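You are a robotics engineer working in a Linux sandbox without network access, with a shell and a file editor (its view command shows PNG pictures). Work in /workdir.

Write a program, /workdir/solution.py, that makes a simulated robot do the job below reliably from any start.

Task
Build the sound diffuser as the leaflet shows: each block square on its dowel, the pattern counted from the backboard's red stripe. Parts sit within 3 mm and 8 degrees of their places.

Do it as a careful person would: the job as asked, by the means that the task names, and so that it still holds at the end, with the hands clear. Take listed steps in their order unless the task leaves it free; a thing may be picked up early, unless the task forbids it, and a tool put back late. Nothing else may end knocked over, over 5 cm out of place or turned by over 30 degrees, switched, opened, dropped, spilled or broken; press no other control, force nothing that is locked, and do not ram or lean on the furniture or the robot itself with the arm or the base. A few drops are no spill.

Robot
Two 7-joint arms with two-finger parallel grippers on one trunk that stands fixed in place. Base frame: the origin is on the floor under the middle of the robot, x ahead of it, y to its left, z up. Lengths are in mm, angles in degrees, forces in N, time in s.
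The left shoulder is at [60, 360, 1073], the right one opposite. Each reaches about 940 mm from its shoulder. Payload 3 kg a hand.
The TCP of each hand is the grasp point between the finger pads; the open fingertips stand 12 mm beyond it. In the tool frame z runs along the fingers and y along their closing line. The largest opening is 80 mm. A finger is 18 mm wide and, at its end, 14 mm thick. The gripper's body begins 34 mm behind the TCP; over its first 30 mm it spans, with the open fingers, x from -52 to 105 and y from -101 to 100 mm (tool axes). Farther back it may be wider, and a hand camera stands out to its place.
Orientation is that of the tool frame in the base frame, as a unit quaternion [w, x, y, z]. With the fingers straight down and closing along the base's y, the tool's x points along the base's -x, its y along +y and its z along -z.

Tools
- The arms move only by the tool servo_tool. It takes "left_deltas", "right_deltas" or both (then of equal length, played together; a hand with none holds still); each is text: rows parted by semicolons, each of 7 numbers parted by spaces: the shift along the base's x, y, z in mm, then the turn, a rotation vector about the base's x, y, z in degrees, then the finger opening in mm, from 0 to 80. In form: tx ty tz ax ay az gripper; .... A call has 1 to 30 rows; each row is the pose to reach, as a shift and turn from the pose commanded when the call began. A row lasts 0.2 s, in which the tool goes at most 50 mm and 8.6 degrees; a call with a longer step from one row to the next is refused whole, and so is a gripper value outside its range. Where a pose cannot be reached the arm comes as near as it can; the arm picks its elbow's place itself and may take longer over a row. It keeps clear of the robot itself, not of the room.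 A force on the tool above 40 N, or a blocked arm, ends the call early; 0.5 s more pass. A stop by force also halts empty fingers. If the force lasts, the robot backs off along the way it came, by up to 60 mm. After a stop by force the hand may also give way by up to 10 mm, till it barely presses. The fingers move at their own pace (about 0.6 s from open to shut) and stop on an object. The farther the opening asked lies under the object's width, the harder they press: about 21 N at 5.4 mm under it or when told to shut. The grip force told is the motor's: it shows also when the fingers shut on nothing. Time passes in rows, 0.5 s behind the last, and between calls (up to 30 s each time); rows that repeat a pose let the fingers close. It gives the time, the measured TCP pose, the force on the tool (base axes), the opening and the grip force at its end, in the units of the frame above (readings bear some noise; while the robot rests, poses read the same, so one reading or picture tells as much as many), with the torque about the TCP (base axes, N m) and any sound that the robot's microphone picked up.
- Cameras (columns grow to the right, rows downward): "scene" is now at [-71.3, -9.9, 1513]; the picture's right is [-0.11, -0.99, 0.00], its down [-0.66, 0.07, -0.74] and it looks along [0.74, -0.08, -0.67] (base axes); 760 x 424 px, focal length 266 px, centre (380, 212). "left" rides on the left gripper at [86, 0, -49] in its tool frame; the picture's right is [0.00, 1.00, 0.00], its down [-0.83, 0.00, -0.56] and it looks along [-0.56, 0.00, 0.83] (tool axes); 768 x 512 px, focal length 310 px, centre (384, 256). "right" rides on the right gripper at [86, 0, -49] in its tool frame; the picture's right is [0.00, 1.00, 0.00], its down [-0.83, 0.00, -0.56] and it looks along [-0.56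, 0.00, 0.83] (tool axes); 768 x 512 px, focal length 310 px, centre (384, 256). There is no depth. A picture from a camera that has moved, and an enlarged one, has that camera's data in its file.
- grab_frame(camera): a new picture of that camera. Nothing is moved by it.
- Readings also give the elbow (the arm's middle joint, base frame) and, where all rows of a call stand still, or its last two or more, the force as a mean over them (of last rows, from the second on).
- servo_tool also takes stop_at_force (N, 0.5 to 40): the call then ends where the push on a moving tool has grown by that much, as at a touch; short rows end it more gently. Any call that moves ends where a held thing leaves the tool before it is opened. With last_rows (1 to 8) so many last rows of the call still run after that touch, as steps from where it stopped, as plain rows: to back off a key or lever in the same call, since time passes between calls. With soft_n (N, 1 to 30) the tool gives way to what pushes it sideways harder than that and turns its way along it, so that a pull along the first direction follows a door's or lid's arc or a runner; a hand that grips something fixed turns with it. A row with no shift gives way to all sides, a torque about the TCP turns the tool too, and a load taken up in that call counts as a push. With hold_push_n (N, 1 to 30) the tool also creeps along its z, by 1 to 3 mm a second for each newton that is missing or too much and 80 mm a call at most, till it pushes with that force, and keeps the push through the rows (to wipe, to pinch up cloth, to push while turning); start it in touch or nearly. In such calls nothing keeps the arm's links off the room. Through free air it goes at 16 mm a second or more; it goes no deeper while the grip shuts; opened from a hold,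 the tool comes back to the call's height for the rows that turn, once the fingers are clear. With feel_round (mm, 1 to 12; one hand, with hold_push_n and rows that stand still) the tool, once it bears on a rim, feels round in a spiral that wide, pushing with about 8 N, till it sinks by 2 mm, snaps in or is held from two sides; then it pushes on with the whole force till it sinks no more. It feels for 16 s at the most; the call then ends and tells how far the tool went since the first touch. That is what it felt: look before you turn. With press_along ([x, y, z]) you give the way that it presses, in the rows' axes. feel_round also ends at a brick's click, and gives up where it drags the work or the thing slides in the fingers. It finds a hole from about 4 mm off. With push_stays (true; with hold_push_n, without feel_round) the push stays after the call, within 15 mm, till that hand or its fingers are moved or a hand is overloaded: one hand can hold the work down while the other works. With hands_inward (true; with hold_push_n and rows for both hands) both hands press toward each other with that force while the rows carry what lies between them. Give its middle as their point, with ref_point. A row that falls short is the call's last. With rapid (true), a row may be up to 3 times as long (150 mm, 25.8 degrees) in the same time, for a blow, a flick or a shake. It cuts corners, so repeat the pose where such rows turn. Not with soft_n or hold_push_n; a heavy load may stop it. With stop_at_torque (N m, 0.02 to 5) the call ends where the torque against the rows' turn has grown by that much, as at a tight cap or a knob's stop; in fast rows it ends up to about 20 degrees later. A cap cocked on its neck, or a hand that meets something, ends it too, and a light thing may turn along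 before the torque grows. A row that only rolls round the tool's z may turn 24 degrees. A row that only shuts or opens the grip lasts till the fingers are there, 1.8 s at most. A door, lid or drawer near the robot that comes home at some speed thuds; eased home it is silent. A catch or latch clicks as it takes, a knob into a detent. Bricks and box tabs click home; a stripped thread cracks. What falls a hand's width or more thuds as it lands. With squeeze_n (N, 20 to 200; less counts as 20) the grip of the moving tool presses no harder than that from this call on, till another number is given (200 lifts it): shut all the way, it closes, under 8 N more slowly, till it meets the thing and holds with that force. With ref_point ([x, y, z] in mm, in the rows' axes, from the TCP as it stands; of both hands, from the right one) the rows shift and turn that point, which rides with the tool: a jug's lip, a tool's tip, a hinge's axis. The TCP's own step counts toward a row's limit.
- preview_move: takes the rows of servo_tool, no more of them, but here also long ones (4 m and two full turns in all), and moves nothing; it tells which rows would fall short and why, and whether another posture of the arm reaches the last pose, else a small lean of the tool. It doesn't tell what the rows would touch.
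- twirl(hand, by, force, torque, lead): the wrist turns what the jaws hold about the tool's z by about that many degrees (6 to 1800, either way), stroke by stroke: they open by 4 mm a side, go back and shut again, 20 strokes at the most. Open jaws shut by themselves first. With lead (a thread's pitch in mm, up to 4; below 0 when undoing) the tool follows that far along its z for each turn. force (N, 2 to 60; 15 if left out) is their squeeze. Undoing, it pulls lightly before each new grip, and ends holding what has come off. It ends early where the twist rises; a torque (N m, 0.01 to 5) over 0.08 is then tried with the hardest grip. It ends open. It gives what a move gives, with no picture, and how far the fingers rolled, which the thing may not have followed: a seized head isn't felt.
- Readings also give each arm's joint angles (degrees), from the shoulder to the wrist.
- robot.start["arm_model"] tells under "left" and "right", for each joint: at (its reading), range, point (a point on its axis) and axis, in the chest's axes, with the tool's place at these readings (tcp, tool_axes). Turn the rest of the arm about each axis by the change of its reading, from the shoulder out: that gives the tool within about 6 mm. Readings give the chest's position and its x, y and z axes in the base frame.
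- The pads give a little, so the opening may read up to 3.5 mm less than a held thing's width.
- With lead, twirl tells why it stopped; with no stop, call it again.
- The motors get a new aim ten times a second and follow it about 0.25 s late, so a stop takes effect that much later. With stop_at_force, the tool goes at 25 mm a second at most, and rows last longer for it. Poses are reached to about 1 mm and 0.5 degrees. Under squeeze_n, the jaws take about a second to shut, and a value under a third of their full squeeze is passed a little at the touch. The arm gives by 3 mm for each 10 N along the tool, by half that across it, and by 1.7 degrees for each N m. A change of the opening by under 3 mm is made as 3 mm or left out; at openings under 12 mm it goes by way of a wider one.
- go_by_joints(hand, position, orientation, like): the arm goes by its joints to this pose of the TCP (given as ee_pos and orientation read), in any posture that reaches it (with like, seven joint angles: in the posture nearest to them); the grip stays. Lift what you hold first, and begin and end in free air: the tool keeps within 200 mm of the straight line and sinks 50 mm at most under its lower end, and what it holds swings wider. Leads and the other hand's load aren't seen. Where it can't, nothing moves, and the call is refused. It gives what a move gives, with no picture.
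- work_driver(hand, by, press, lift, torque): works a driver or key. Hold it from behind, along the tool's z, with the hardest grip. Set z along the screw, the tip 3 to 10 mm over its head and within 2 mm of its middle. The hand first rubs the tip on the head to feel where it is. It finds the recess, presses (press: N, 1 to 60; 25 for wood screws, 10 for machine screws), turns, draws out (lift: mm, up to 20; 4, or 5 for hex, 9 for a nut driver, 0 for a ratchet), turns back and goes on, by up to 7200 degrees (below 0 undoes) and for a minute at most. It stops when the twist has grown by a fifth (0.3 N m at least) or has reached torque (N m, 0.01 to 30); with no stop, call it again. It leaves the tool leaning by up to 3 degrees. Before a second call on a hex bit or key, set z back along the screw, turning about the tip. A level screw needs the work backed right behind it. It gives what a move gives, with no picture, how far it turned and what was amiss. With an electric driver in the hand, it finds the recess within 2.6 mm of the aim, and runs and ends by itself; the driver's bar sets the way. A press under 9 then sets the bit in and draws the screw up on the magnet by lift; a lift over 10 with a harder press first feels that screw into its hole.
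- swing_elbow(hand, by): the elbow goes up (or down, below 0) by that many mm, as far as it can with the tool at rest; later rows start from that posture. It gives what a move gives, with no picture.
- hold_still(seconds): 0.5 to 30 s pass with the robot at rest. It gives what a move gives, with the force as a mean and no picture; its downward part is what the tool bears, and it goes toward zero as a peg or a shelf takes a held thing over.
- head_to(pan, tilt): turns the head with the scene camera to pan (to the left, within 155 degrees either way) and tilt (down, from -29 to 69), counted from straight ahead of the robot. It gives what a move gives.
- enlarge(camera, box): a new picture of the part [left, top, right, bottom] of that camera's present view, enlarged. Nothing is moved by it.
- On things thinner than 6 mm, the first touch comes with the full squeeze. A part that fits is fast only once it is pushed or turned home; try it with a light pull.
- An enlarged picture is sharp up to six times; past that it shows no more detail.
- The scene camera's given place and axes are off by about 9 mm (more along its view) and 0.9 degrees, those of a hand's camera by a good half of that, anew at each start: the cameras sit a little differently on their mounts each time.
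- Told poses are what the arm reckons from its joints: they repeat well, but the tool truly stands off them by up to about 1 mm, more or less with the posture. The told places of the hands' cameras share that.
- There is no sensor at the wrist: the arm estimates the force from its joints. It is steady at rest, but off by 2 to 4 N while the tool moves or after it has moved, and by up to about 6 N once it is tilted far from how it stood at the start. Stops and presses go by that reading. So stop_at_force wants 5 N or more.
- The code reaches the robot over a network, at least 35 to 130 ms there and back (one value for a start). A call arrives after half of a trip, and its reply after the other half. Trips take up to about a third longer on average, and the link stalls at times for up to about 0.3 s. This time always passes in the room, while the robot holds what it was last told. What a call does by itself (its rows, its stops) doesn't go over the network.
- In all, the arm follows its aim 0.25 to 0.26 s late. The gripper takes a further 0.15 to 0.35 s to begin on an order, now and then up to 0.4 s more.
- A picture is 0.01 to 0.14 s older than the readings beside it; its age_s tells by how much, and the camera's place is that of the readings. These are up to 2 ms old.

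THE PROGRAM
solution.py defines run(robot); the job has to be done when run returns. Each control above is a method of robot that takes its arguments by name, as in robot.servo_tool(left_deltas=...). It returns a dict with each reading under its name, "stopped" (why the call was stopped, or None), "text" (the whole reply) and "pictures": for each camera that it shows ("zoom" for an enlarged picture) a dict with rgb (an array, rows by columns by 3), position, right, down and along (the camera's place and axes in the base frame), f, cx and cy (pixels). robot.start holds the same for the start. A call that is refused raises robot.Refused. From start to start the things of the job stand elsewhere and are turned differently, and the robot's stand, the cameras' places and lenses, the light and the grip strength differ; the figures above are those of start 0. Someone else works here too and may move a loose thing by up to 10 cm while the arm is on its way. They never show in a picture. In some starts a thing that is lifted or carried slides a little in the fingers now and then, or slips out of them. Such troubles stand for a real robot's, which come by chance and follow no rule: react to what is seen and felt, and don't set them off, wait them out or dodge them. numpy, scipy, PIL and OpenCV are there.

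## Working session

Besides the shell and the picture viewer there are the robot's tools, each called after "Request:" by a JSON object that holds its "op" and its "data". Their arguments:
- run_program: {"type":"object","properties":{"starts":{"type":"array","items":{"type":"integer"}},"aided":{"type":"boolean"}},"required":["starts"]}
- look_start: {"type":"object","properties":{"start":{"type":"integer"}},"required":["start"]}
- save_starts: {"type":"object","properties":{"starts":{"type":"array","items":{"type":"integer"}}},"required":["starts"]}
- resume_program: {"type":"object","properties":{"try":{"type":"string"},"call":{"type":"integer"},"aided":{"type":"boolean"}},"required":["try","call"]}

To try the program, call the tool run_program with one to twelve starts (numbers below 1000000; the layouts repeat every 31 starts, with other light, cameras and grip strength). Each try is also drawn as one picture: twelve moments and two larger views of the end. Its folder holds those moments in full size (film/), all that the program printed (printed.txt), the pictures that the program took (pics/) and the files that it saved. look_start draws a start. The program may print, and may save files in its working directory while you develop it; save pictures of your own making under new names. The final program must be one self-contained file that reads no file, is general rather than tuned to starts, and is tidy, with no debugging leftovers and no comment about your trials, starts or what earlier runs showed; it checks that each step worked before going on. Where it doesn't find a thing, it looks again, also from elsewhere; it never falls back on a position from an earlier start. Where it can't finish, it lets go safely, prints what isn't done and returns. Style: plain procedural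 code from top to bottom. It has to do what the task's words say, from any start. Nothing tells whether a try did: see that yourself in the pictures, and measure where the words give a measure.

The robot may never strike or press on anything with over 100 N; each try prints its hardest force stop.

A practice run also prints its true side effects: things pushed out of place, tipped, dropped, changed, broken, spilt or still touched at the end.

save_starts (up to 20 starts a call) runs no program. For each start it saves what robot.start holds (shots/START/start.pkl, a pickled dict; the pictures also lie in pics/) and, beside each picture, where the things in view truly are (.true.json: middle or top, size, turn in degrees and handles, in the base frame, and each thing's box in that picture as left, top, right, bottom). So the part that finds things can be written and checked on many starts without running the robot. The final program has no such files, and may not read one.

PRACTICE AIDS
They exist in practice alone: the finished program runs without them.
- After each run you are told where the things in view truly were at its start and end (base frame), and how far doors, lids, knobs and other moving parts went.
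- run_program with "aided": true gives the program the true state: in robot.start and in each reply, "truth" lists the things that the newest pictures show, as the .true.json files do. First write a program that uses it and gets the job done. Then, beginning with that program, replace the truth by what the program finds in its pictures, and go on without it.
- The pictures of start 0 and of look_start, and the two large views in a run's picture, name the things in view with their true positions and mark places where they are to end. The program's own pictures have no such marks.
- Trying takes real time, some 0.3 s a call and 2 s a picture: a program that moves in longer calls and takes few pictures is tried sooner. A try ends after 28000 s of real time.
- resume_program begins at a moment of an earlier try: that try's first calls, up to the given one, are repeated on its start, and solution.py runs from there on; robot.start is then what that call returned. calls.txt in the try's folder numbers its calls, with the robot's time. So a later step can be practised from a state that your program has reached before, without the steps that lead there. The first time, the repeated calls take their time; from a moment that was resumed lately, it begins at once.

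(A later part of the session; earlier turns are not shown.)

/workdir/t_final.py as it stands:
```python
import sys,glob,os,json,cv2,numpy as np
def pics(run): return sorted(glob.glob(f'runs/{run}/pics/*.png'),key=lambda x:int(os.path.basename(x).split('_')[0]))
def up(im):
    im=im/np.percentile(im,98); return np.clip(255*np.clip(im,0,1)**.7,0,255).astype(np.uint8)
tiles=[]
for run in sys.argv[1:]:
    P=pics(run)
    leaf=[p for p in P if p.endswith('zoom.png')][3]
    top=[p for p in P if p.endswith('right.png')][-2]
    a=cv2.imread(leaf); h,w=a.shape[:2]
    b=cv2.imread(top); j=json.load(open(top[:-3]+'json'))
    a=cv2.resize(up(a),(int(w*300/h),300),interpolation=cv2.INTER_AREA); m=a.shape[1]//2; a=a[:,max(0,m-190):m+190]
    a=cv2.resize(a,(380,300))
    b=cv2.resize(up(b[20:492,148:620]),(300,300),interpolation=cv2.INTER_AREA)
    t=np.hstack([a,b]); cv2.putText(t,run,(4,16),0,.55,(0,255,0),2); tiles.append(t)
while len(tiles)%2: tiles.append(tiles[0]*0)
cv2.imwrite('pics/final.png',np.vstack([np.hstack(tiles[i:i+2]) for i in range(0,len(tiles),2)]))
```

Request:
{"op": "run_program", "data": {"starts": [242,244,245,246,247,248,249,250,251,252,253,254]}}

```text
start 242: the program ran to its end; ended at 1599 s after 775 calls; force stops 0; side effects: none; picture: runs/025_start242/film.png
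truly, at the start (base frame, mm): dowel backboard middle [769.0, -66.0, 756.0], turned -86.0 degrees; low block middle [676.0, 92.0, 755.0], turned -98.0 degrees; low block middle [704.0, 171.0, 764.0], turned -90.0 degrees; low block middle [823.0, -219.0, 755.0], turned -12.0 degrees; low block middle [713.0, -390.0, 764.0], turned 16.0 degrees; short block middle [855.0, 185.0, 776.0], turned 125.0 degrees; short block middle [704.0, 249.0, 776.0], turned -91.0 degrees; short block middle [599.0, -109.0, 767.0], turned -54.0 degrees; short block middle [681.0, -314.0, 776.0], turned -18.0 degrees; medium block middle [775.0, 261.0, 789.0], turned 24.0 degrees; medium block middle [614.0, 349.0, 762.0], turned -173.0 degrees; medium block middle [782.0, -311.0, 789.0], turned -86.0 degrees; medium block middle [904.0, -493.0, 775.0], turned -166.0 degrees; tall block middle [782.0, 171.0, 801.0], turned -91.0 degrees; tall block middle [829.0, 343.0, 762.0], turned -60.0 degrees; tall block middle [782.0, -389.0, 801.0], turned -85.0 degrees
truly, at the end (base frame, mm): dowel backboard middle [768.0, -65.0, 756.0], turned -86.0 degrees; low block middle [796.0, 6.0, 773.0], turned -176.0 degrees; low block middle [711.0, -92.0, 773.0], turned -175.0 degrees; low block middle [851.0, -127.0, 773.0], turned -86.0 degrees; short block middle [760.0, -134.0, 785.0], turned -176.0 degrees; short block middle [705.0, -1.0, 785.0], turned -86.0 degrees; short block middle [844.0, -37.0, 785.0], turned 4.0 degrees; short block middle [803.0, -85.0, 785.0], turned -86.0 degrees; medium block middle [799.0, -40.0, 798.0], turned -86.0 degrees; medium block middle [751.0, 2.0, 798.0], turned 94.0 degrees; medium block middle [848.0, -82.0, 798.0], turned -86.0 degrees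; medium block middle [715.0, -138.0, 798.0], turned -87.0 degrees; tall block middle [757.0, -89.0, 810.0], turned -176.0 degrees; tall block middle [708.0, -46.0, 810.0], turned 4.0 degrees; tall block middle [841.0, 9.0, 810.0], turned 4.0 degrees; tall block middle [806.0, -131.0, 810.0], turned -86.0 degrees
Trouble: the left arm was stopped: stopped in row 3 (left hand): the held thing left the tool; the commanded pose is now the measured one
Trouble: the left arm was stopped: stopped in row 4 (left hand): the held thing left the tool; the commanded pose is now the measured one
Trouble: the right arm was stopped: stopped in row 5 (right hand): the held thing left the tool; the commanded pose is now the measured one
Trouble: the left arm cannot reach [728. 383. 845.]
Trouble: the left arm cannot reach [729. 383. 845.]
Trouble: the left arm cannot reach [690.  -0. 849.]
The diffuser is built.

start 244: the program ran to its end; ended at 977 s after 480 calls; force stops 0; side effects: none; picture: runs/025_start244/film.png
truly, at the start (base frame, mm): dowel backboard middle [753.0, 85.0, 756.0], turned -111.0 degrees; low block middle [727.0, 299.0, 755.0], turned 91.0 degrees; low block middle [704.0, 371.0, 764.0], turned -90.0 degrees; low block middle [639.0, -354.0, 755.0], turned 34.0 degrees; low block middle [702.0, -192.0, 764.0], turned -92.0 degrees; short block middle [913.0, 263.0, 767.0], turned 73.0 degrees; short block middle [704.0, 449.0, 776.0], turned -91.0 degrees; short block middle [718.0, -303.0, 767.0], turned -94.0 degrees; short block middle [699.0, -114.0, 776.0], turned -91.0 degrees; medium block middle [782.0, 449.0, 789.0], turned -86.0 degrees; medium block middle [829.0, 261.0, 780.0], turned 96.0 degrees; medium block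 middle [776.0, -111.0, 789.0], turned -83.0 degrees; medium block middle [945.0, -169.0, 780.0], turned -69.0 degrees; tall block middle [782.0, 371.0, 801.0], turned -91.0 degrees; tall block middle [838.0, 563.0, 792.0], turned 138.0 degrees; tall block middle [764.0, -173.0, 801.0], turned -98.0 degrees
truly, at the end (base frame, mm): dowel backboard middle [752.0, 84.0, 756.0], turned -111.0 degrees; low block middle [808.0, 135.0, 773.0], turned -21.0 degrees; low block middle [749.0, 110.0, 773.0], turned -112.0 degrees; low block middle [800.0, -9.0, 773.0], turned 69.0 degrees; low block middle [689.0, 84.0, 773.0], turned -112.0 degrees; short block middle [715.0, 24.0, 785.0], turned 69.0 degrees; short block middle [834.0, 76.0, 785.0], turned -111.0 degrees; short block middle [723.0, 168.0, 785.0], turned -21.0 degrees; short block middle [774.0, 50.0, 785.0], turned -21.0 degrees; medium block middle [765.0, 152.0, 798.0], turned -21.0 degrees; medium block middle [791.0, 92.0, 798.0], turned -21.0 degrees; medium block middle [817.0, 34.0, 798.0], turned -21.0 degrees; medium block middle [673.0, 41.0, 798.0], turned -111.0 degrees; tall block middle [850.0, 118.0, 810.0], turned -112.0 degrees; tall block middle [758.0, 8.0, 810.0], turned 68.0 degrees; tall block middle [732.0, 67.0, 810.0], turned -111.0 degrees
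The diffuser is built.

start 245: the program ran to its end; ended at 1223 s after 597 calls; force stops 0; side effects: none; picture: runs/025_start245/film.png
truly, at the start (base frame, mm): dowel backboard middle [758.0, 48.0, 756.0], turned -86.0 degrees; low block middle [633.0, 194.0, 755.0], turned -89.0 degrees; low block middle [714.0, 264.0, 764.0], turned 147.0 degrees; low block middle [595.0, -114.0, 755.0], turned 62.0 degrees; low block middle [704.0, -289.0, 764.0], turned -94.0 degrees; short block middle [733.0, 195.0, 767.0], turned -2.0 degrees; short block middle [704.0, 349.0, 776.0], turned -91.0 degrees; short block middle [771.0, -107.0, 767.0], turned -39.0 degrees; short block middle [686.0, -194.0, 776.0], turned -170.0 degrees; medium block middle [785.0, 357.0, 789.0], turned -26.0 degrees; medium block middle [889.0, 348.0, 789.0], turned -21.0 degrees; medium block middle [782.0, -211.0, 789.0], turned -86.0 degrees; medium block middle [944.0, -226.0, 780.0], turned 12.0 degrees; tall block middle [782.0, 271.0, 801.0], turned -91.0 degrees; tall block middle [929.0, 85.0, 792.0], turned 70.0 degrees; tall block middle [776.0, -278.0, 801.0], turned 167.0 degrees
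truly, at the end (base frame, mm): dowel backboard middle [757.0, 44.0, 756.0], turned -87.0 degrees; low block middle [786.0, 114.0, 773.0], turned -177.0 degrees; low block middle [743.0, 66.0, 773.0], turned 3.0 degrees; low block middle [839.0, -21.0, 773.0], turned 93.0 degrees; low block middle [700.0, 18.0, 773.0], turned -87.0 degrees; short block middle [834.0, 71.0, 785.0], turned -87.0 degrees; short block middle [747.0, -25.0, 785.0], turned 3.0 degrees; short block middle [695.0, 109.0, 785.0], turned -177.0 degrees; medium block middle [836.0, 25.0, 798.0], turned 3.0 degrees; medium block middle [702.0, -28.0, 798.0], turned 3.0 degrees; medium block middle [789.0, 68.0, 798.0], turned 3.0 degrees; medium block middle [741.0, 111.0, 798.0], turned 3.0 degrees; tall block middle [832.0, 115.0, 810.0], turned 3.0 degrees; tall block middle [697.0, 63.0, 810.0], turned -178.0 degrees; tall block middle [793.0, -23.0, 810.0], turned 93.0 degrees; tall block middle [745.0, 20.0, 810.0], turned 93.0 degrees
Trouble: the spot for the tall block was not free
Trouble: the right arm was stopped: stopped in row 3 (right hand): the held thing left the tool; the commanded pose is now the measured one
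Trouble: the left arm was stopped: stopped in row 4 (left hand): the held thing left the tool; the commanded pose is now the measured one
Trouble: the tall block missed its dowel at first and may have turned a neighbour
The diffuser is built.

start 246: the program ran to its end; ended at 963 s after 485 calls; force stops 0; side effects: none; picture: runs/025_start246/film.png
truly, at the start (base frame, mm): dowel backboard middle [769.0, 58.0, 756.0], turned 7.0 degrees; low block middle [898.0, 369.0, 763.0], turned 37.0 degrees; low block middle [704.0, 271.0, 764.0], turned -90.0 degrees; low block middle [587.0, -305.0, 763.0], turned 132.0 degrees; low block middle [704.0, -289.0, 764.0], turned -94.0 degrees; short block middle [608.0, 113.0, 767.0], turned 151.0 degrees; short block middle [704.0, 349.0, 776.0], turned -91.0 degrees; short block middle [682.0, -107.0, 767.0], turned 164.0 degrees; short block middle [684.0, -226.0, 776.0], turned 16.0 degrees; medium block middle [782.0, 349.0, 789.0], turned -86.0 degrees; medium block middle [922.0, 298.0, 780.0], turned -70.0 degrees; medium block middle [782.0, -211.0, 789.0], turned -86.0 degrees; medium block middle [782.0, -113.0, 780.0], turned -148.0 degrees; tall block middle [782.0, 271.0, 801.0], turned -91.0 degrees; tall block middle [922.0, 156.0, 792.0], turned -177.0 degrees; tall block middle [782.0, -289.0, 801.0], turned -85.0 degrees
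truly, at the end (base frame, mm): dowel backboard middle [768.0, 59.0, 756.0], turned 6.0 degrees; low block middle [828.0, 143.0, 773.0], turned -174.0 degrees; low block middle [797.0, 3.0, 773.0], turned 95.0 degrees; low block middle [697.0, 85.0, 773.0], turned -84.0 degrees; short block middle [837.0, 53.0, 785.0], turned 96.0 degrees; short block middle [788.0, 94.0, 785.0], turned -174.0 degrees; short block middle [738.0, 135.0, 785.0], turned 96.0 degrees; short block middle [705.0, -6.0, 785.0], turned 96.0 degrees; medium block middle [783.0, 139.0, 798.0], turned -84.0 degrees; medium block middle [742.0, 89.0, 798.0], turned -85.0 degrees; medium block middle [841.0, 7.0, 798.0], turned 6.0 degrees; medium block middle [701.0, 40.0, 798.0], turned -84.0 degrees; tall block middle [832.0, 98.0, 810.0], turned 6.0 degrees; tall block middle [692.0, 130.0, 810.0], turned -85.0 degrees; tall block middle [751.0, -1.0, 810.0], turned -84.0 degrees; tall block middle [792.0, 48.0, 810.0], turned -84.0 degrees
The diffuser is built.

start 247: the program ran to its end; ended at 1112 s after 551 calls; force stops 0; side effects: none; picture: runs/025_start247/film.png
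truly, at the start (base frame, mm): dowel backboard middle [743.0, -15.0, 756.0], turned -82.0 degrees; low block middle [855.0, 311.0, 764.0], turned 110.0 degrees; low block middle [704.0, 271.0, 764.0], turned -90.0 degrees; low block middle [619.0, -407.0, 755.0], turned 79.0 degrees; low block middle [703.0, -282.0, 764.0], turned -95.0 degrees; short block middle [945.0, 363.0, 767.0], turned -134.0 degrees; short block middle [704.0, 349.0, 776.0], turned -91.0 degrees; short block middle [568.0, -210.0, 772.0], turned -7.0 degrees; short block middle [701.0, -216.0, 776.0], turned 167.0 degrees; medium block middle [760.0, 432.0, 762.0], turned -65.0 degrees; medium block middle [842.0, 155.0, 780.0], turned 4.0 degrees; medium block middle [782.0, -204.0, 789.0], turned -86.0 degrees; medium block middle [907.0, -90.0, 780.0], turned 87.0 degrees; tall block middle [782.0, 271.0, 801.0], turned -91.0 degrees; tall block middle [637.0, 149.0, 792.0], turned -88.0 degrees; tall block middle [781.0, -282.0, 801.0], turned -85.0 degrees
truly, at the end (base frame, mm): dowel backboard middle [741.0, -15.0, 756.0], turned -82.0 degrees; low block middle [686.0, -46.0, 773.0], turned 8.0 degrees; low block middle [764.0, 57.0, 773.0], turned -173.0 degrees; low block middle [828.0, -72.0, 773.0], turned 98.0 degrees; low block middle [725.0, 6.0, 773.0], turned -82.0 degrees; short block middle [674.0, 45.0, 785.0], turned 8.0 degrees; short block middle [816.0, 19.0, 785.0], turned 98.0 degrees; short block middle [737.0, -85.0, 785.0], turned 98.0 degrees; short block middle [777.0, -33.0, 785.0], turned 98.0 degrees; medium block middle [719.0, 51.0, 798.0], turned -172.0 degrees; medium block middle [822.0, -27.0, 798.0], turned 8.0 degrees; medium block middle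 [771.0, 12.0, 798.0], turned 98.0 degrees; medium block middle [692.0, -91.0, 798.0], turned 97.0 degrees; tall block middle [810.0, 64.0, 810.0], turned 9.0 degrees; tall block middle [680.0, 0.0, 810.0], turned -82.0 degrees; tall block middle [782.0, -78.0, 810.0], turned -83.0 degrees
Trouble: the medium block has its hole at the other end
The diffuser is built.

start 248: the program ran to its end; ended at 906 s after 463 calls; force stops 0; side effects: none; picture: runs/025_start248/film.png
truly, at the start (base frame, mm): dowel backboard middle [777.0, -29.0, 756.0], turned -81.0 degrees; low block middle [723.0, 413.0, 755.0], turned -5.0 degrees; low block middle [704.0, 221.0, 764.0], turned -90.0 degrees; low block middle [753.0, -436.0, 755.0], turned 6.0 degrees; low block middle [704.0, -339.0, 764.0], turned -94.0 degrees; short block middle [735.0, 137.0, 767.0], turned -177.0 degrees; short block middle [704.0, 299.0, 776.0], turned -91.0 degrees; short block middle [582.0, -89.0, 767.0], turned 87.0 degrees; short block middle [704.0, -261.0, 776.0], turned -93.0 degrees; medium block middle [791.0, 314.0, 789.0], turned 63.0 degrees; medium block middle [597.0, 137.0, 780.0], turned 86.0 degrees; medium block middle [782.0, -261.0, 789.0], turned -86.0 degrees; medium block middle [943.0, -288.0, 780.0], turned 36.0 degrees; tall block middle [782.0, 221.0, 801.0], turned -91.0 degrees; tall block middle [869.0, 395.0, 792.0], turned 49.0 degrees; tall block middle [782.0, -339.0, 801.0], turned -85.0 degrees
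truly, at the end (base frame, mm): dowel backboard middle [775.0, -28.0, 756.0], turned -80.0 degrees; low block middle [864.0, -83.0, 773.0], turned 99.0 degrees; low block middle [797.0, 44.0, 773.0], turned -80.0 degrees; low block middle [759.0, -8.0, 773.0], turned -80.0 degrees; low block middle [721.0, -60.0, 773.0], turned -81.0 degrees; short block middle [774.0, -97.0, 785.0], turned -171.0 degrees; short block middle [706.0, 30.0, 785.0], turned -171.0 degrees; short block middle [849.0, 8.0, 785.0], turned -171.0 degrees; short block middle [811.0, -45.0, 785.0], turned -81.0 degrees; medium block middle [729.0, -105.0, 798.0], turned -171.0 degrees; medium block middle [856.0, -37.0, 798.0], turned 9.0 degrees; medium block middle [804.0, 0.0, 798.0], turned -81.0 degrees; medium block middle [752.0, 37.0, 798.0], turned 9.0 degrees; tall block middle [714.0, -15.0, 810.0], turned -81.0 degrees; tall block middle [841.0, 52.0, 810.0], turned 99.0 degrees; tall block middle [766.0, -52.0, 810.0], turned 10.0 degrees
The diffuser is built.

start 249: the program ran to its end; ended at 914 s after 473 calls; force stops 0; side effects: none; picture: runs/025_start249/film.png
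truly, at the start (base frame, mm): dowel backboard middle [762.0, 6.0, 756.0], turned -95.0 degrees; low block middle [666.0, 187.0, 755.0], turned -131.0 degrees; low block middle [704.0, 271.0, 764.0], turned -90.0 degrees; low block middle [705.0, -389.0, 755.0], turned 112.0 degrees; low block middle [697.0, -288.0, 764.0], turned -94.0 degrees; short block middle [834.0, 176.0, 767.0], turned 97.0 degrees; short block middle [704.0, 349.0, 776.0], turned -91.0 degrees; short block middle [570.0, -283.0, 773.0], turned -72.0 degrees; short block middle [659.0, -188.0, 776.0], turned -14.0 degrees; medium block middle [782.0, 349.0, 789.0], turned -86.0 degrees; medium block middle [756.0, 161.0, 780.0], turned 19.0 degrees; medium block middle [762.0, -206.0, 789.0], turned 17.0 degrees; medium block middle [860.0, -252.0, 789.0], turned 128.0 degrees; tall block middle [782.0, 271.0, 801.0], turned -91.0 degrees; tall block middle [596.0, 303.0, 801.0], turned -76.0 degrees; tall block middle [775.0, -288.0, 801.0], turned -85.0 degrees
truly, at the end (base frame, mm): dowel backboard middle [763.0, 6.0, 756.0], turned -95.0 degrees; low block middle [802.0, 71.0, 773.0], turned 175.0 degrees; low block middle [703.0, -11.0, 773.0], turned 175.0 degrees; low block middle [835.0, -69.0, 773.0], turned 85.0 degrees; short block middle [744.0, -61.0, 785.0], turned 85.0 degrees; short block middle [843.0, 22.0, 785.0], turned -95.0 degrees; short block middle [711.0, 80.0, 785.0], turned -5.0 degrees; short block middle [794.0, -19.0, 785.0], turned -5.0 degrees; medium block middle [757.0, 76.0, 798.0], turned -5.0 degrees; medium block middle [798.0, 26.0, 798.0], turned 84.0 degrees; medium block middle [839.0, -23.0, 798.0], turned 85.0 degrees; medium block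 middle [698.0, -57.0, 798.0], turned 84.0 degrees; tall block middle [748.0, -15.0, 810.0], turned -5.0 degrees; tall block middle [847.0, 67.0, 810.0], turned 174.0 degrees; tall block middle [789.0, -65.0, 810.0], turned -95.0 degrees; tall block middle [707.0, 34.0, 810.0], turned -5.0 degrees
The diffuser is built.

start 250: the program ran to its end; ended at 1261 s after 652 calls; force stops 0; side effects: none; picture: runs/025_start250/film.png
truly, at the start (base frame, mm): dowel backboard middle [768.0, 126.0, 756.0], turned -22.0 degrees; low block middle [637.0, 542.0, 755.0], turned 80.0 degrees; low block middle [704.0, 321.0, 764.0], turned -90.0 degrees; low block middle [886.0, -171.0, 764.0], turned -8.0 degrees; low block middle [717.0, -244.0, 764.0], turned -164.0 degrees; short block middle [579.0, 149.0, 767.0], turned -167.0 degrees; short block middle [704.0, 399.0, 776.0], turned -91.0 degrees; short block middle [648.0, -71.0, 767.0], turned 146.0 degrees; short block middle [704.0, -161.0, 776.0], turned -93.0 degrees; medium block middle [785.0, 381.0, 789.0], turned 176.0 degrees; medium block middle [934.0, 469.0, 780.0], turned 174.0 degrees; medium block middle [782.0, -161.0, 789.0], turned -86.0 degrees; medium block middle [726.0, -80.0, 780.0], turned 118.0 degrees; tall block middle [782.0, 321.0, 801.0], turned -91.0 degrees; tall block middle [785.0, 489.0, 792.0], turned 84.0 degrees; tall block middle [782.0, -239.0, 801.0], turned -85.0 degrees
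truly, at the end (base frame, mm): dowel backboard middle [768.0, 126.0, 756.0], turned -22.0 degrees; low block middle [861.0, 173.0, 773.0], turned -22.0 degrees; low block middle [717.0, 182.0, 773.0], turned 67.0 degrees; low block middle [767.0, 64.0, 773.0], turned 158.0 degrees; short block middle [827.0, 89.0, 785.0], turned -112.0 degrees; short block middle [776.0, 207.0, 785.0], turned -22.0 degrees; short block middle [802.0, 148.0, 785.0], turned 158.0 degrees; short block middle [683.0, 97.0, 785.0], turned -112.0 degrees; medium block middle [759.0, 165.0, 798.0], turned 159.0 degrees; medium block middle [819.0, 190.0, 798.0], turned -112.0 degrees; medium block middle [700.0, 139.0, 798.0], turned 69.0 degrees; medium block middle [810.0, 46.0, 798.0], turned 158.0 degrees; tall block middle [843.0, 131.0, 810.0], turned -22.0 degrees; tall block middle [734.0, 224.0, 810.0], turned -112.0 degrees; tall block middle [785.0, 106.0, 810.0], turned -112.0 degrees; tall block middle [726.0, 80.0, 810.0], turned 68.0 degrees
Trouble: the left arm was stopped: stopped in row 3 (left hand): the held thing left the tool; the commanded pose is now the measured one
Trouble: the left arm was stopped: stopped in row 4 (left hand): the held thing left the tool; the commanded pose is now the measured one
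Trouble: the left arm was stopped: stopped in row 4 (left hand): the held thing left the tool; the commanded pose is now the measured one
Trouble: the left arm was stopped: stopped in row 3 (left hand): the held thing left the tool; the commanded pose is now the measured one
Trouble: the left arm was stopped: stopped in row 13 (left hand): the held thing left the tool; the commanded pose is now the measured one
The diffuser is built.

start 251: the program ran to its end; ended at 1040 s after 519 calls; force stops 0; side effects: none; picture: runs/025_start251/film.png
truly, at the start (base frame, mm): dowel backboard middle [743.0, -20.0, 756.0], turned -90.0 degrees; low block middle [625.0, 259.0, 764.0], turned -10.0 degrees; low block middle [702.0, 232.0, 764.0], turned -91.0 degrees; low block middle [745.0, -172.0, 755.0], turned 101.0 degrees; low block middle [704.0, -339.0, 764.0], turned -94.0 degrees; short block middle [903.0, 65.0, 767.0], turned 105.0 degrees; short block middle [720.0, 295.0, 776.0], turned -1.0 degrees; short block middle [675.0, -447.0, 767.0], turned 24.0 degrees; short block middle [704.0, -261.0, 776.0], turned -93.0 degrees; medium block middle [781.0, 309.0, 789.0], turned -87.0 degrees; medium block middle [778.0, 138.0, 780.0], turned -67.0 degrees; medium block middle [782.0, -261.0, 789.0], turned -86.0 degrees; medium block middle [935.0, -308.0, 780.0], turned 26.0 degrees; tall block middle [780.0, 231.0, 801.0], turned -92.0 degrees; tall block middle [948.0, 322.0, 792.0], turned -128.0 degrees; tall block middle [784.0, -321.0, 801.0], turned 5.0 degrees
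truly, at the end (base frame, mm): dowel backboard middle [742.0, -19.0, 756.0], turned -90.0 degrees; low block middle [821.0, -87.0, 773.0], turned -90.0 degrees; low block middle [775.0, 49.0, 773.0], turned -90.0 degrees; low block middle [684.0, -42.0, 773.0], turned -90.0 degrees; low block middle [730.0, 4.0, 773.0], turned 0.0 degrees; short block middle [821.0, 4.0, 785.0], turned -90.0 degrees; short block middle [684.0, 50.0, 785.0], turned -90.0 degrees; short block middle [776.0, -42.0, 785.0], turned -180.0 degrees; short block middle [730.0, -87.0, 785.0], turned 90.0 degrees; medium block middle [730.0, 50.0, 798.0], turned 0.0 degrees; medium block middle [775.0, 4.0, 798.0], turned 0.0 degrees; medium block middle [820.0, -42.0, 798.0], turned 1.0 degrees; medium block middle [684.0, -88.0, 798.0], turned 0.0 degrees; tall block middle [821.0, 50.0, 810.0], turned 0.0 degrees; tall block middle [684.0, 4.0, 810.0], turned 180.0 degrees; tall block middle [730.0, -41.0, 810.0], turned 90.0 degrees
Trouble: the low block is not where it was
The diffuser is built.

start 252: the program ran to its end; ended at 987 s after 484 calls; force stops 0; side effects: none; picture: runs/025_start252/film.png
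truly, at the start (base frame, mm): dowel backboard middle [743.0, -20.0, 756.0], turned -90.0 degrees; low block middle [627.0, 325.0, 764.0], turned 150.0 degrees; low block middle [715.0, 232.0, 764.0], turned -74.0 degrees; low block middle [604.0, -238.0, 764.0], turned -47.0 degrees; low block middle [704.0, -339.0, 764.0], turned -94.0 degrees; short block middle [601.0, 207.0, 776.0], turned 161.0 degrees; short block middle [704.0, 299.0, 776.0], turned -91.0 degrees; short block middle [595.0, -390.0, 774.0], turned -29.0 degrees; short block middle [714.0, -230.0, 776.0], turned -175.0 degrees; medium block middle [782.0, 299.0, 789.0], turned -86.0 degrees; medium block middle [795.0, 127.0, 780.0], turned 92.0 degrees; medium block middle [792.0, -258.0, 789.0], turned -172.0 degrees; medium block middle [941.0, -348.0, 762.0], turned -15.0 degrees; tall block middle [782.0, 221.0, 801.0], turned -91.0 degrees; tall block middle [882.0, 413.0, 792.0], turned -136.0 degrees; tall block middle [782.0, -339.0, 801.0], turned -85.0 degrees
truly, at the end (base frame, mm): dowel backboard middle [744.0, -19.0, 756.0], turned -90.0 degrees; low block middle [776.0, 50.0, 773.0], turned -90.0 degrees; low block middle [686.0, -42.0, 773.0], turned 180.0 degrees; low block middle [822.0, -87.0, 773.0], turned -89.0 degrees; low block middle [731.0, 4.0, 773.0], turned -90.0 degrees; short block middle [822.0, 5.0, 785.0], turned 90.0 degrees; short block middle [685.0, 50.0, 785.0], turned 180.0 degrees; short block middle [731.0, -87.0, 785.0], turned 1.0 degrees; medium block middle [731.0, 50.0, 798.0], turned 0.0 degrees; medium block middle [777.0, 4.0, 798.0], turned -179.0 degrees; medium block middle [822.0, -41.0, 798.0], turned -90.0 degrees; medium block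 middle [685.0, -87.0, 798.0], turned -180.0 degrees; tall block middle [822.0, 50.0, 810.0], turned 0.0 degrees; tall block middle [685.0, 4.0, 810.0], turned 90.0 degrees; tall block middle [777.0, -87.0, 810.0], turned 1.0 degrees; tall block middle [731.0, -41.0, 810.0], turned -179.0 degrees
The diffuser is built.

start 253: the program ran to its end; ended at 1380 s after 689 calls; force stops 0; side effects: none; picture: runs/025_start253/film.png
truly, at the start (base frame, mm): dowel backboard middle [748.0, -32.0, 756.0], turned -91.0 degrees; low block middle [687.0, 438.0, 755.0], turned 23.0 degrees; low block middle [704.0, 221.0, 764.0], turned -90.0 degrees; low block middle [581.0, -116.0, 755.0], turned -86.0 degrees; low block middle [704.0, -339.0, 764.0], turned -94.0 degrees; short block middle [849.0, 137.0, 767.0], turned -129.0 degrees; short block middle [704.0, 299.0, 776.0], turned -91.0 degrees; short block middle [708.0, -435.0, 767.0], turned 10.0 degrees; short block middle [704.0, -261.0, 776.0], turned -93.0 degrees; medium block middle [782.0, 299.0, 789.0], turned -86.0 degrees; medium block middle [922.0, 95.0, 780.0], turned -78.0 degrees; medium block middle [782.0, -261.0, 789.0], turned -86.0 degrees; medium block middle [754.0, -179.0, 780.0], turned -121.0 degrees; tall block middle [782.0, 221.0, 801.0], turned -91.0 degrees; tall block middle [742.0, 123.0, 792.0], turned 143.0 degrees; tall block middle [768.0, -367.0, 801.0], turned 81.0 degrees
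truly, at the end (base frame, mm): dowel backboard middle [747.0, -30.0, 756.0], turned -91.0 degrees; low block middle [781.0, 37.0, 773.0], turned 179.0 degrees; low block middle [688.0, -52.0, 773.0], turned -91.0 degrees; low block middle [824.0, -100.0, 773.0], turned -1.0 degrees; low block middle [734.0, -7.0, 773.0], turned -91.0 degrees; short block middle [690.0, 39.0, 785.0], turned -1.0 degrees; short block middle [732.0, -99.0, 785.0], turned 89.0 degrees; short block middle [826.0, -9.0, 785.0], turned 89.0 degrees; medium block middle [687.0, -98.0, 798.0], turned 89.0 degrees; medium block middle [735.0, 38.0, 798.0], turned -1.0 degrees; medium block middle [780.0, -8.0, 798.0], turned 179.0 degrees; medium block middle [825.0, -54.0, 798.0], turned -1.0 degrees; tall block middle [826.0, 37.0, 810.0], turned -1.0 degrees; tall block middle [689.0, -7.0, 810.0], turned 89.0 degrees; tall block middle [778.0, -99.0, 810.0], turned 89.0 degrees; tall block middle [734.0, -53.0, 810.0], turned -91.0 degrees
Trouble: the short block is not where it was
Trouble: the left arm was stopped: stopped in row 6 (left hand): the held thing left the tool; the commanded pose is now the measured one
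Trouble: the left arm was stopped: stopped in row 3 (left hand): the held thing left the tool; the commanded pose is now the measured one
Trouble: the left arm was stopped: stopped in row 15 (left hand): the held thing left the tool; the commanded pose is now the measured one
The diffuser is built.

start 254: the program ran to its end; ended at 901 s after 461 calls; force stops 0; side effects: none; picture: runs/025_start254/film.png
truly, at the start (base frame, mm): dowel backboard middle [743.0, -70.0, 756.0], turned -90.0 degrees; low block middle [653.0, 407.0, 755.0], turned -53.0 degrees; low block middle [704.0, 171.0, 764.0], turned -90.0 degrees; low block middle [766.0, -228.0, 755.0], turned 120.0 degrees; low block middle [704.0, -389.0, 764.0], turned -94.0 degrees; short block middle [839.0, 350.0, 767.0], turned 101.0 degrees; short block middle [704.0, 249.0, 776.0], turned -91.0 degrees; short block middle [596.0, -492.0, 767.0], turned 177.0 degrees; short block middle [634.0, -294.0, 776.0], turned 100.0 degrees; medium block middle [778.0, 256.0, 789.0], turned -29.0 degrees; medium block middle [931.0, -140.0, 780.0], turned -136.0 degrees; medium block middle [782.0, -311.0, 789.0], turned -86.0 degrees; medium block middle [688.0, -530.0, 780.0], turned -33.0 degrees; tall block middle [782.0, 171.0, 801.0], turned -91.0 degrees; tall block middle [626.0, 158.0, 801.0], turned 169.0 degrees; tall block middle [782.0, -389.0, 801.0], turned -85.0 degrees
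truly, at the end (base frame, mm): dowel backboard middle [742.0, -71.0, 756.0], turned -90.0 degrees; low block middle [683.0, -93.0, 773.0], turned -90.0 degrees; low block middle [729.0, -48.0, 773.0], turned 180.0 degrees; low block middle [820.0, -140.0, 773.0], turned 180.0 degrees; low block middle [775.0, -3.0, 773.0], turned -90.0 degrees; short block middle [683.0, -3.0, 785.0], turned 0.0 degrees; short block middle [774.0, -94.0, 785.0], turned 0.0 degrees; short block middle [820.0, -49.0, 785.0], turned 180.0 degrees; short block middle [728.0, -140.0, 785.0], turned 180.0 degrees; medium block middle [730.0, -3.0, 798.0], turned 90.0 degrees; medium block middle [683.0, -140.0, 798.0], turned -91.0 degrees; medium block middle [774.0, -49.0, 798.0], turned -91.0 degrees; medium block middle [820.0, -95.0, 798.0], turned 90.0 degrees; tall block middle [683.0, -48.0, 810.0], turned -90.0 degrees; tall block middle [821.0, -3.0, 810.0], turned 90.0 degrees; tall block middle [774.0, -140.0, 810.0], turned 0.0 degrees
The diffuser is built.
```

```bash
cd /workdir; ls runs/025_start242 runs/025_start242/film; python t_final.py 025_start242 025_start244 025_start245 025_start246 025_start247 025_start248 && cp pics/final.png pics/final_a.png && python t_final.py 025_start249 025_start250 025_start251 025_start252 025_start253 025_start254
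```

```text
runs/025_start242:
calls.txt
film
film.png
pics
printed.txt
solution.py

runs/025_start242/film:
00_0s.png
01_34s.png
02_132s.png
03_195s.png
04_285s.png
05_448s.png
06_575s.png
07_897s.png
08_1015s.png
09_1183s.png
10_1457s.png
11_1599s.png
```

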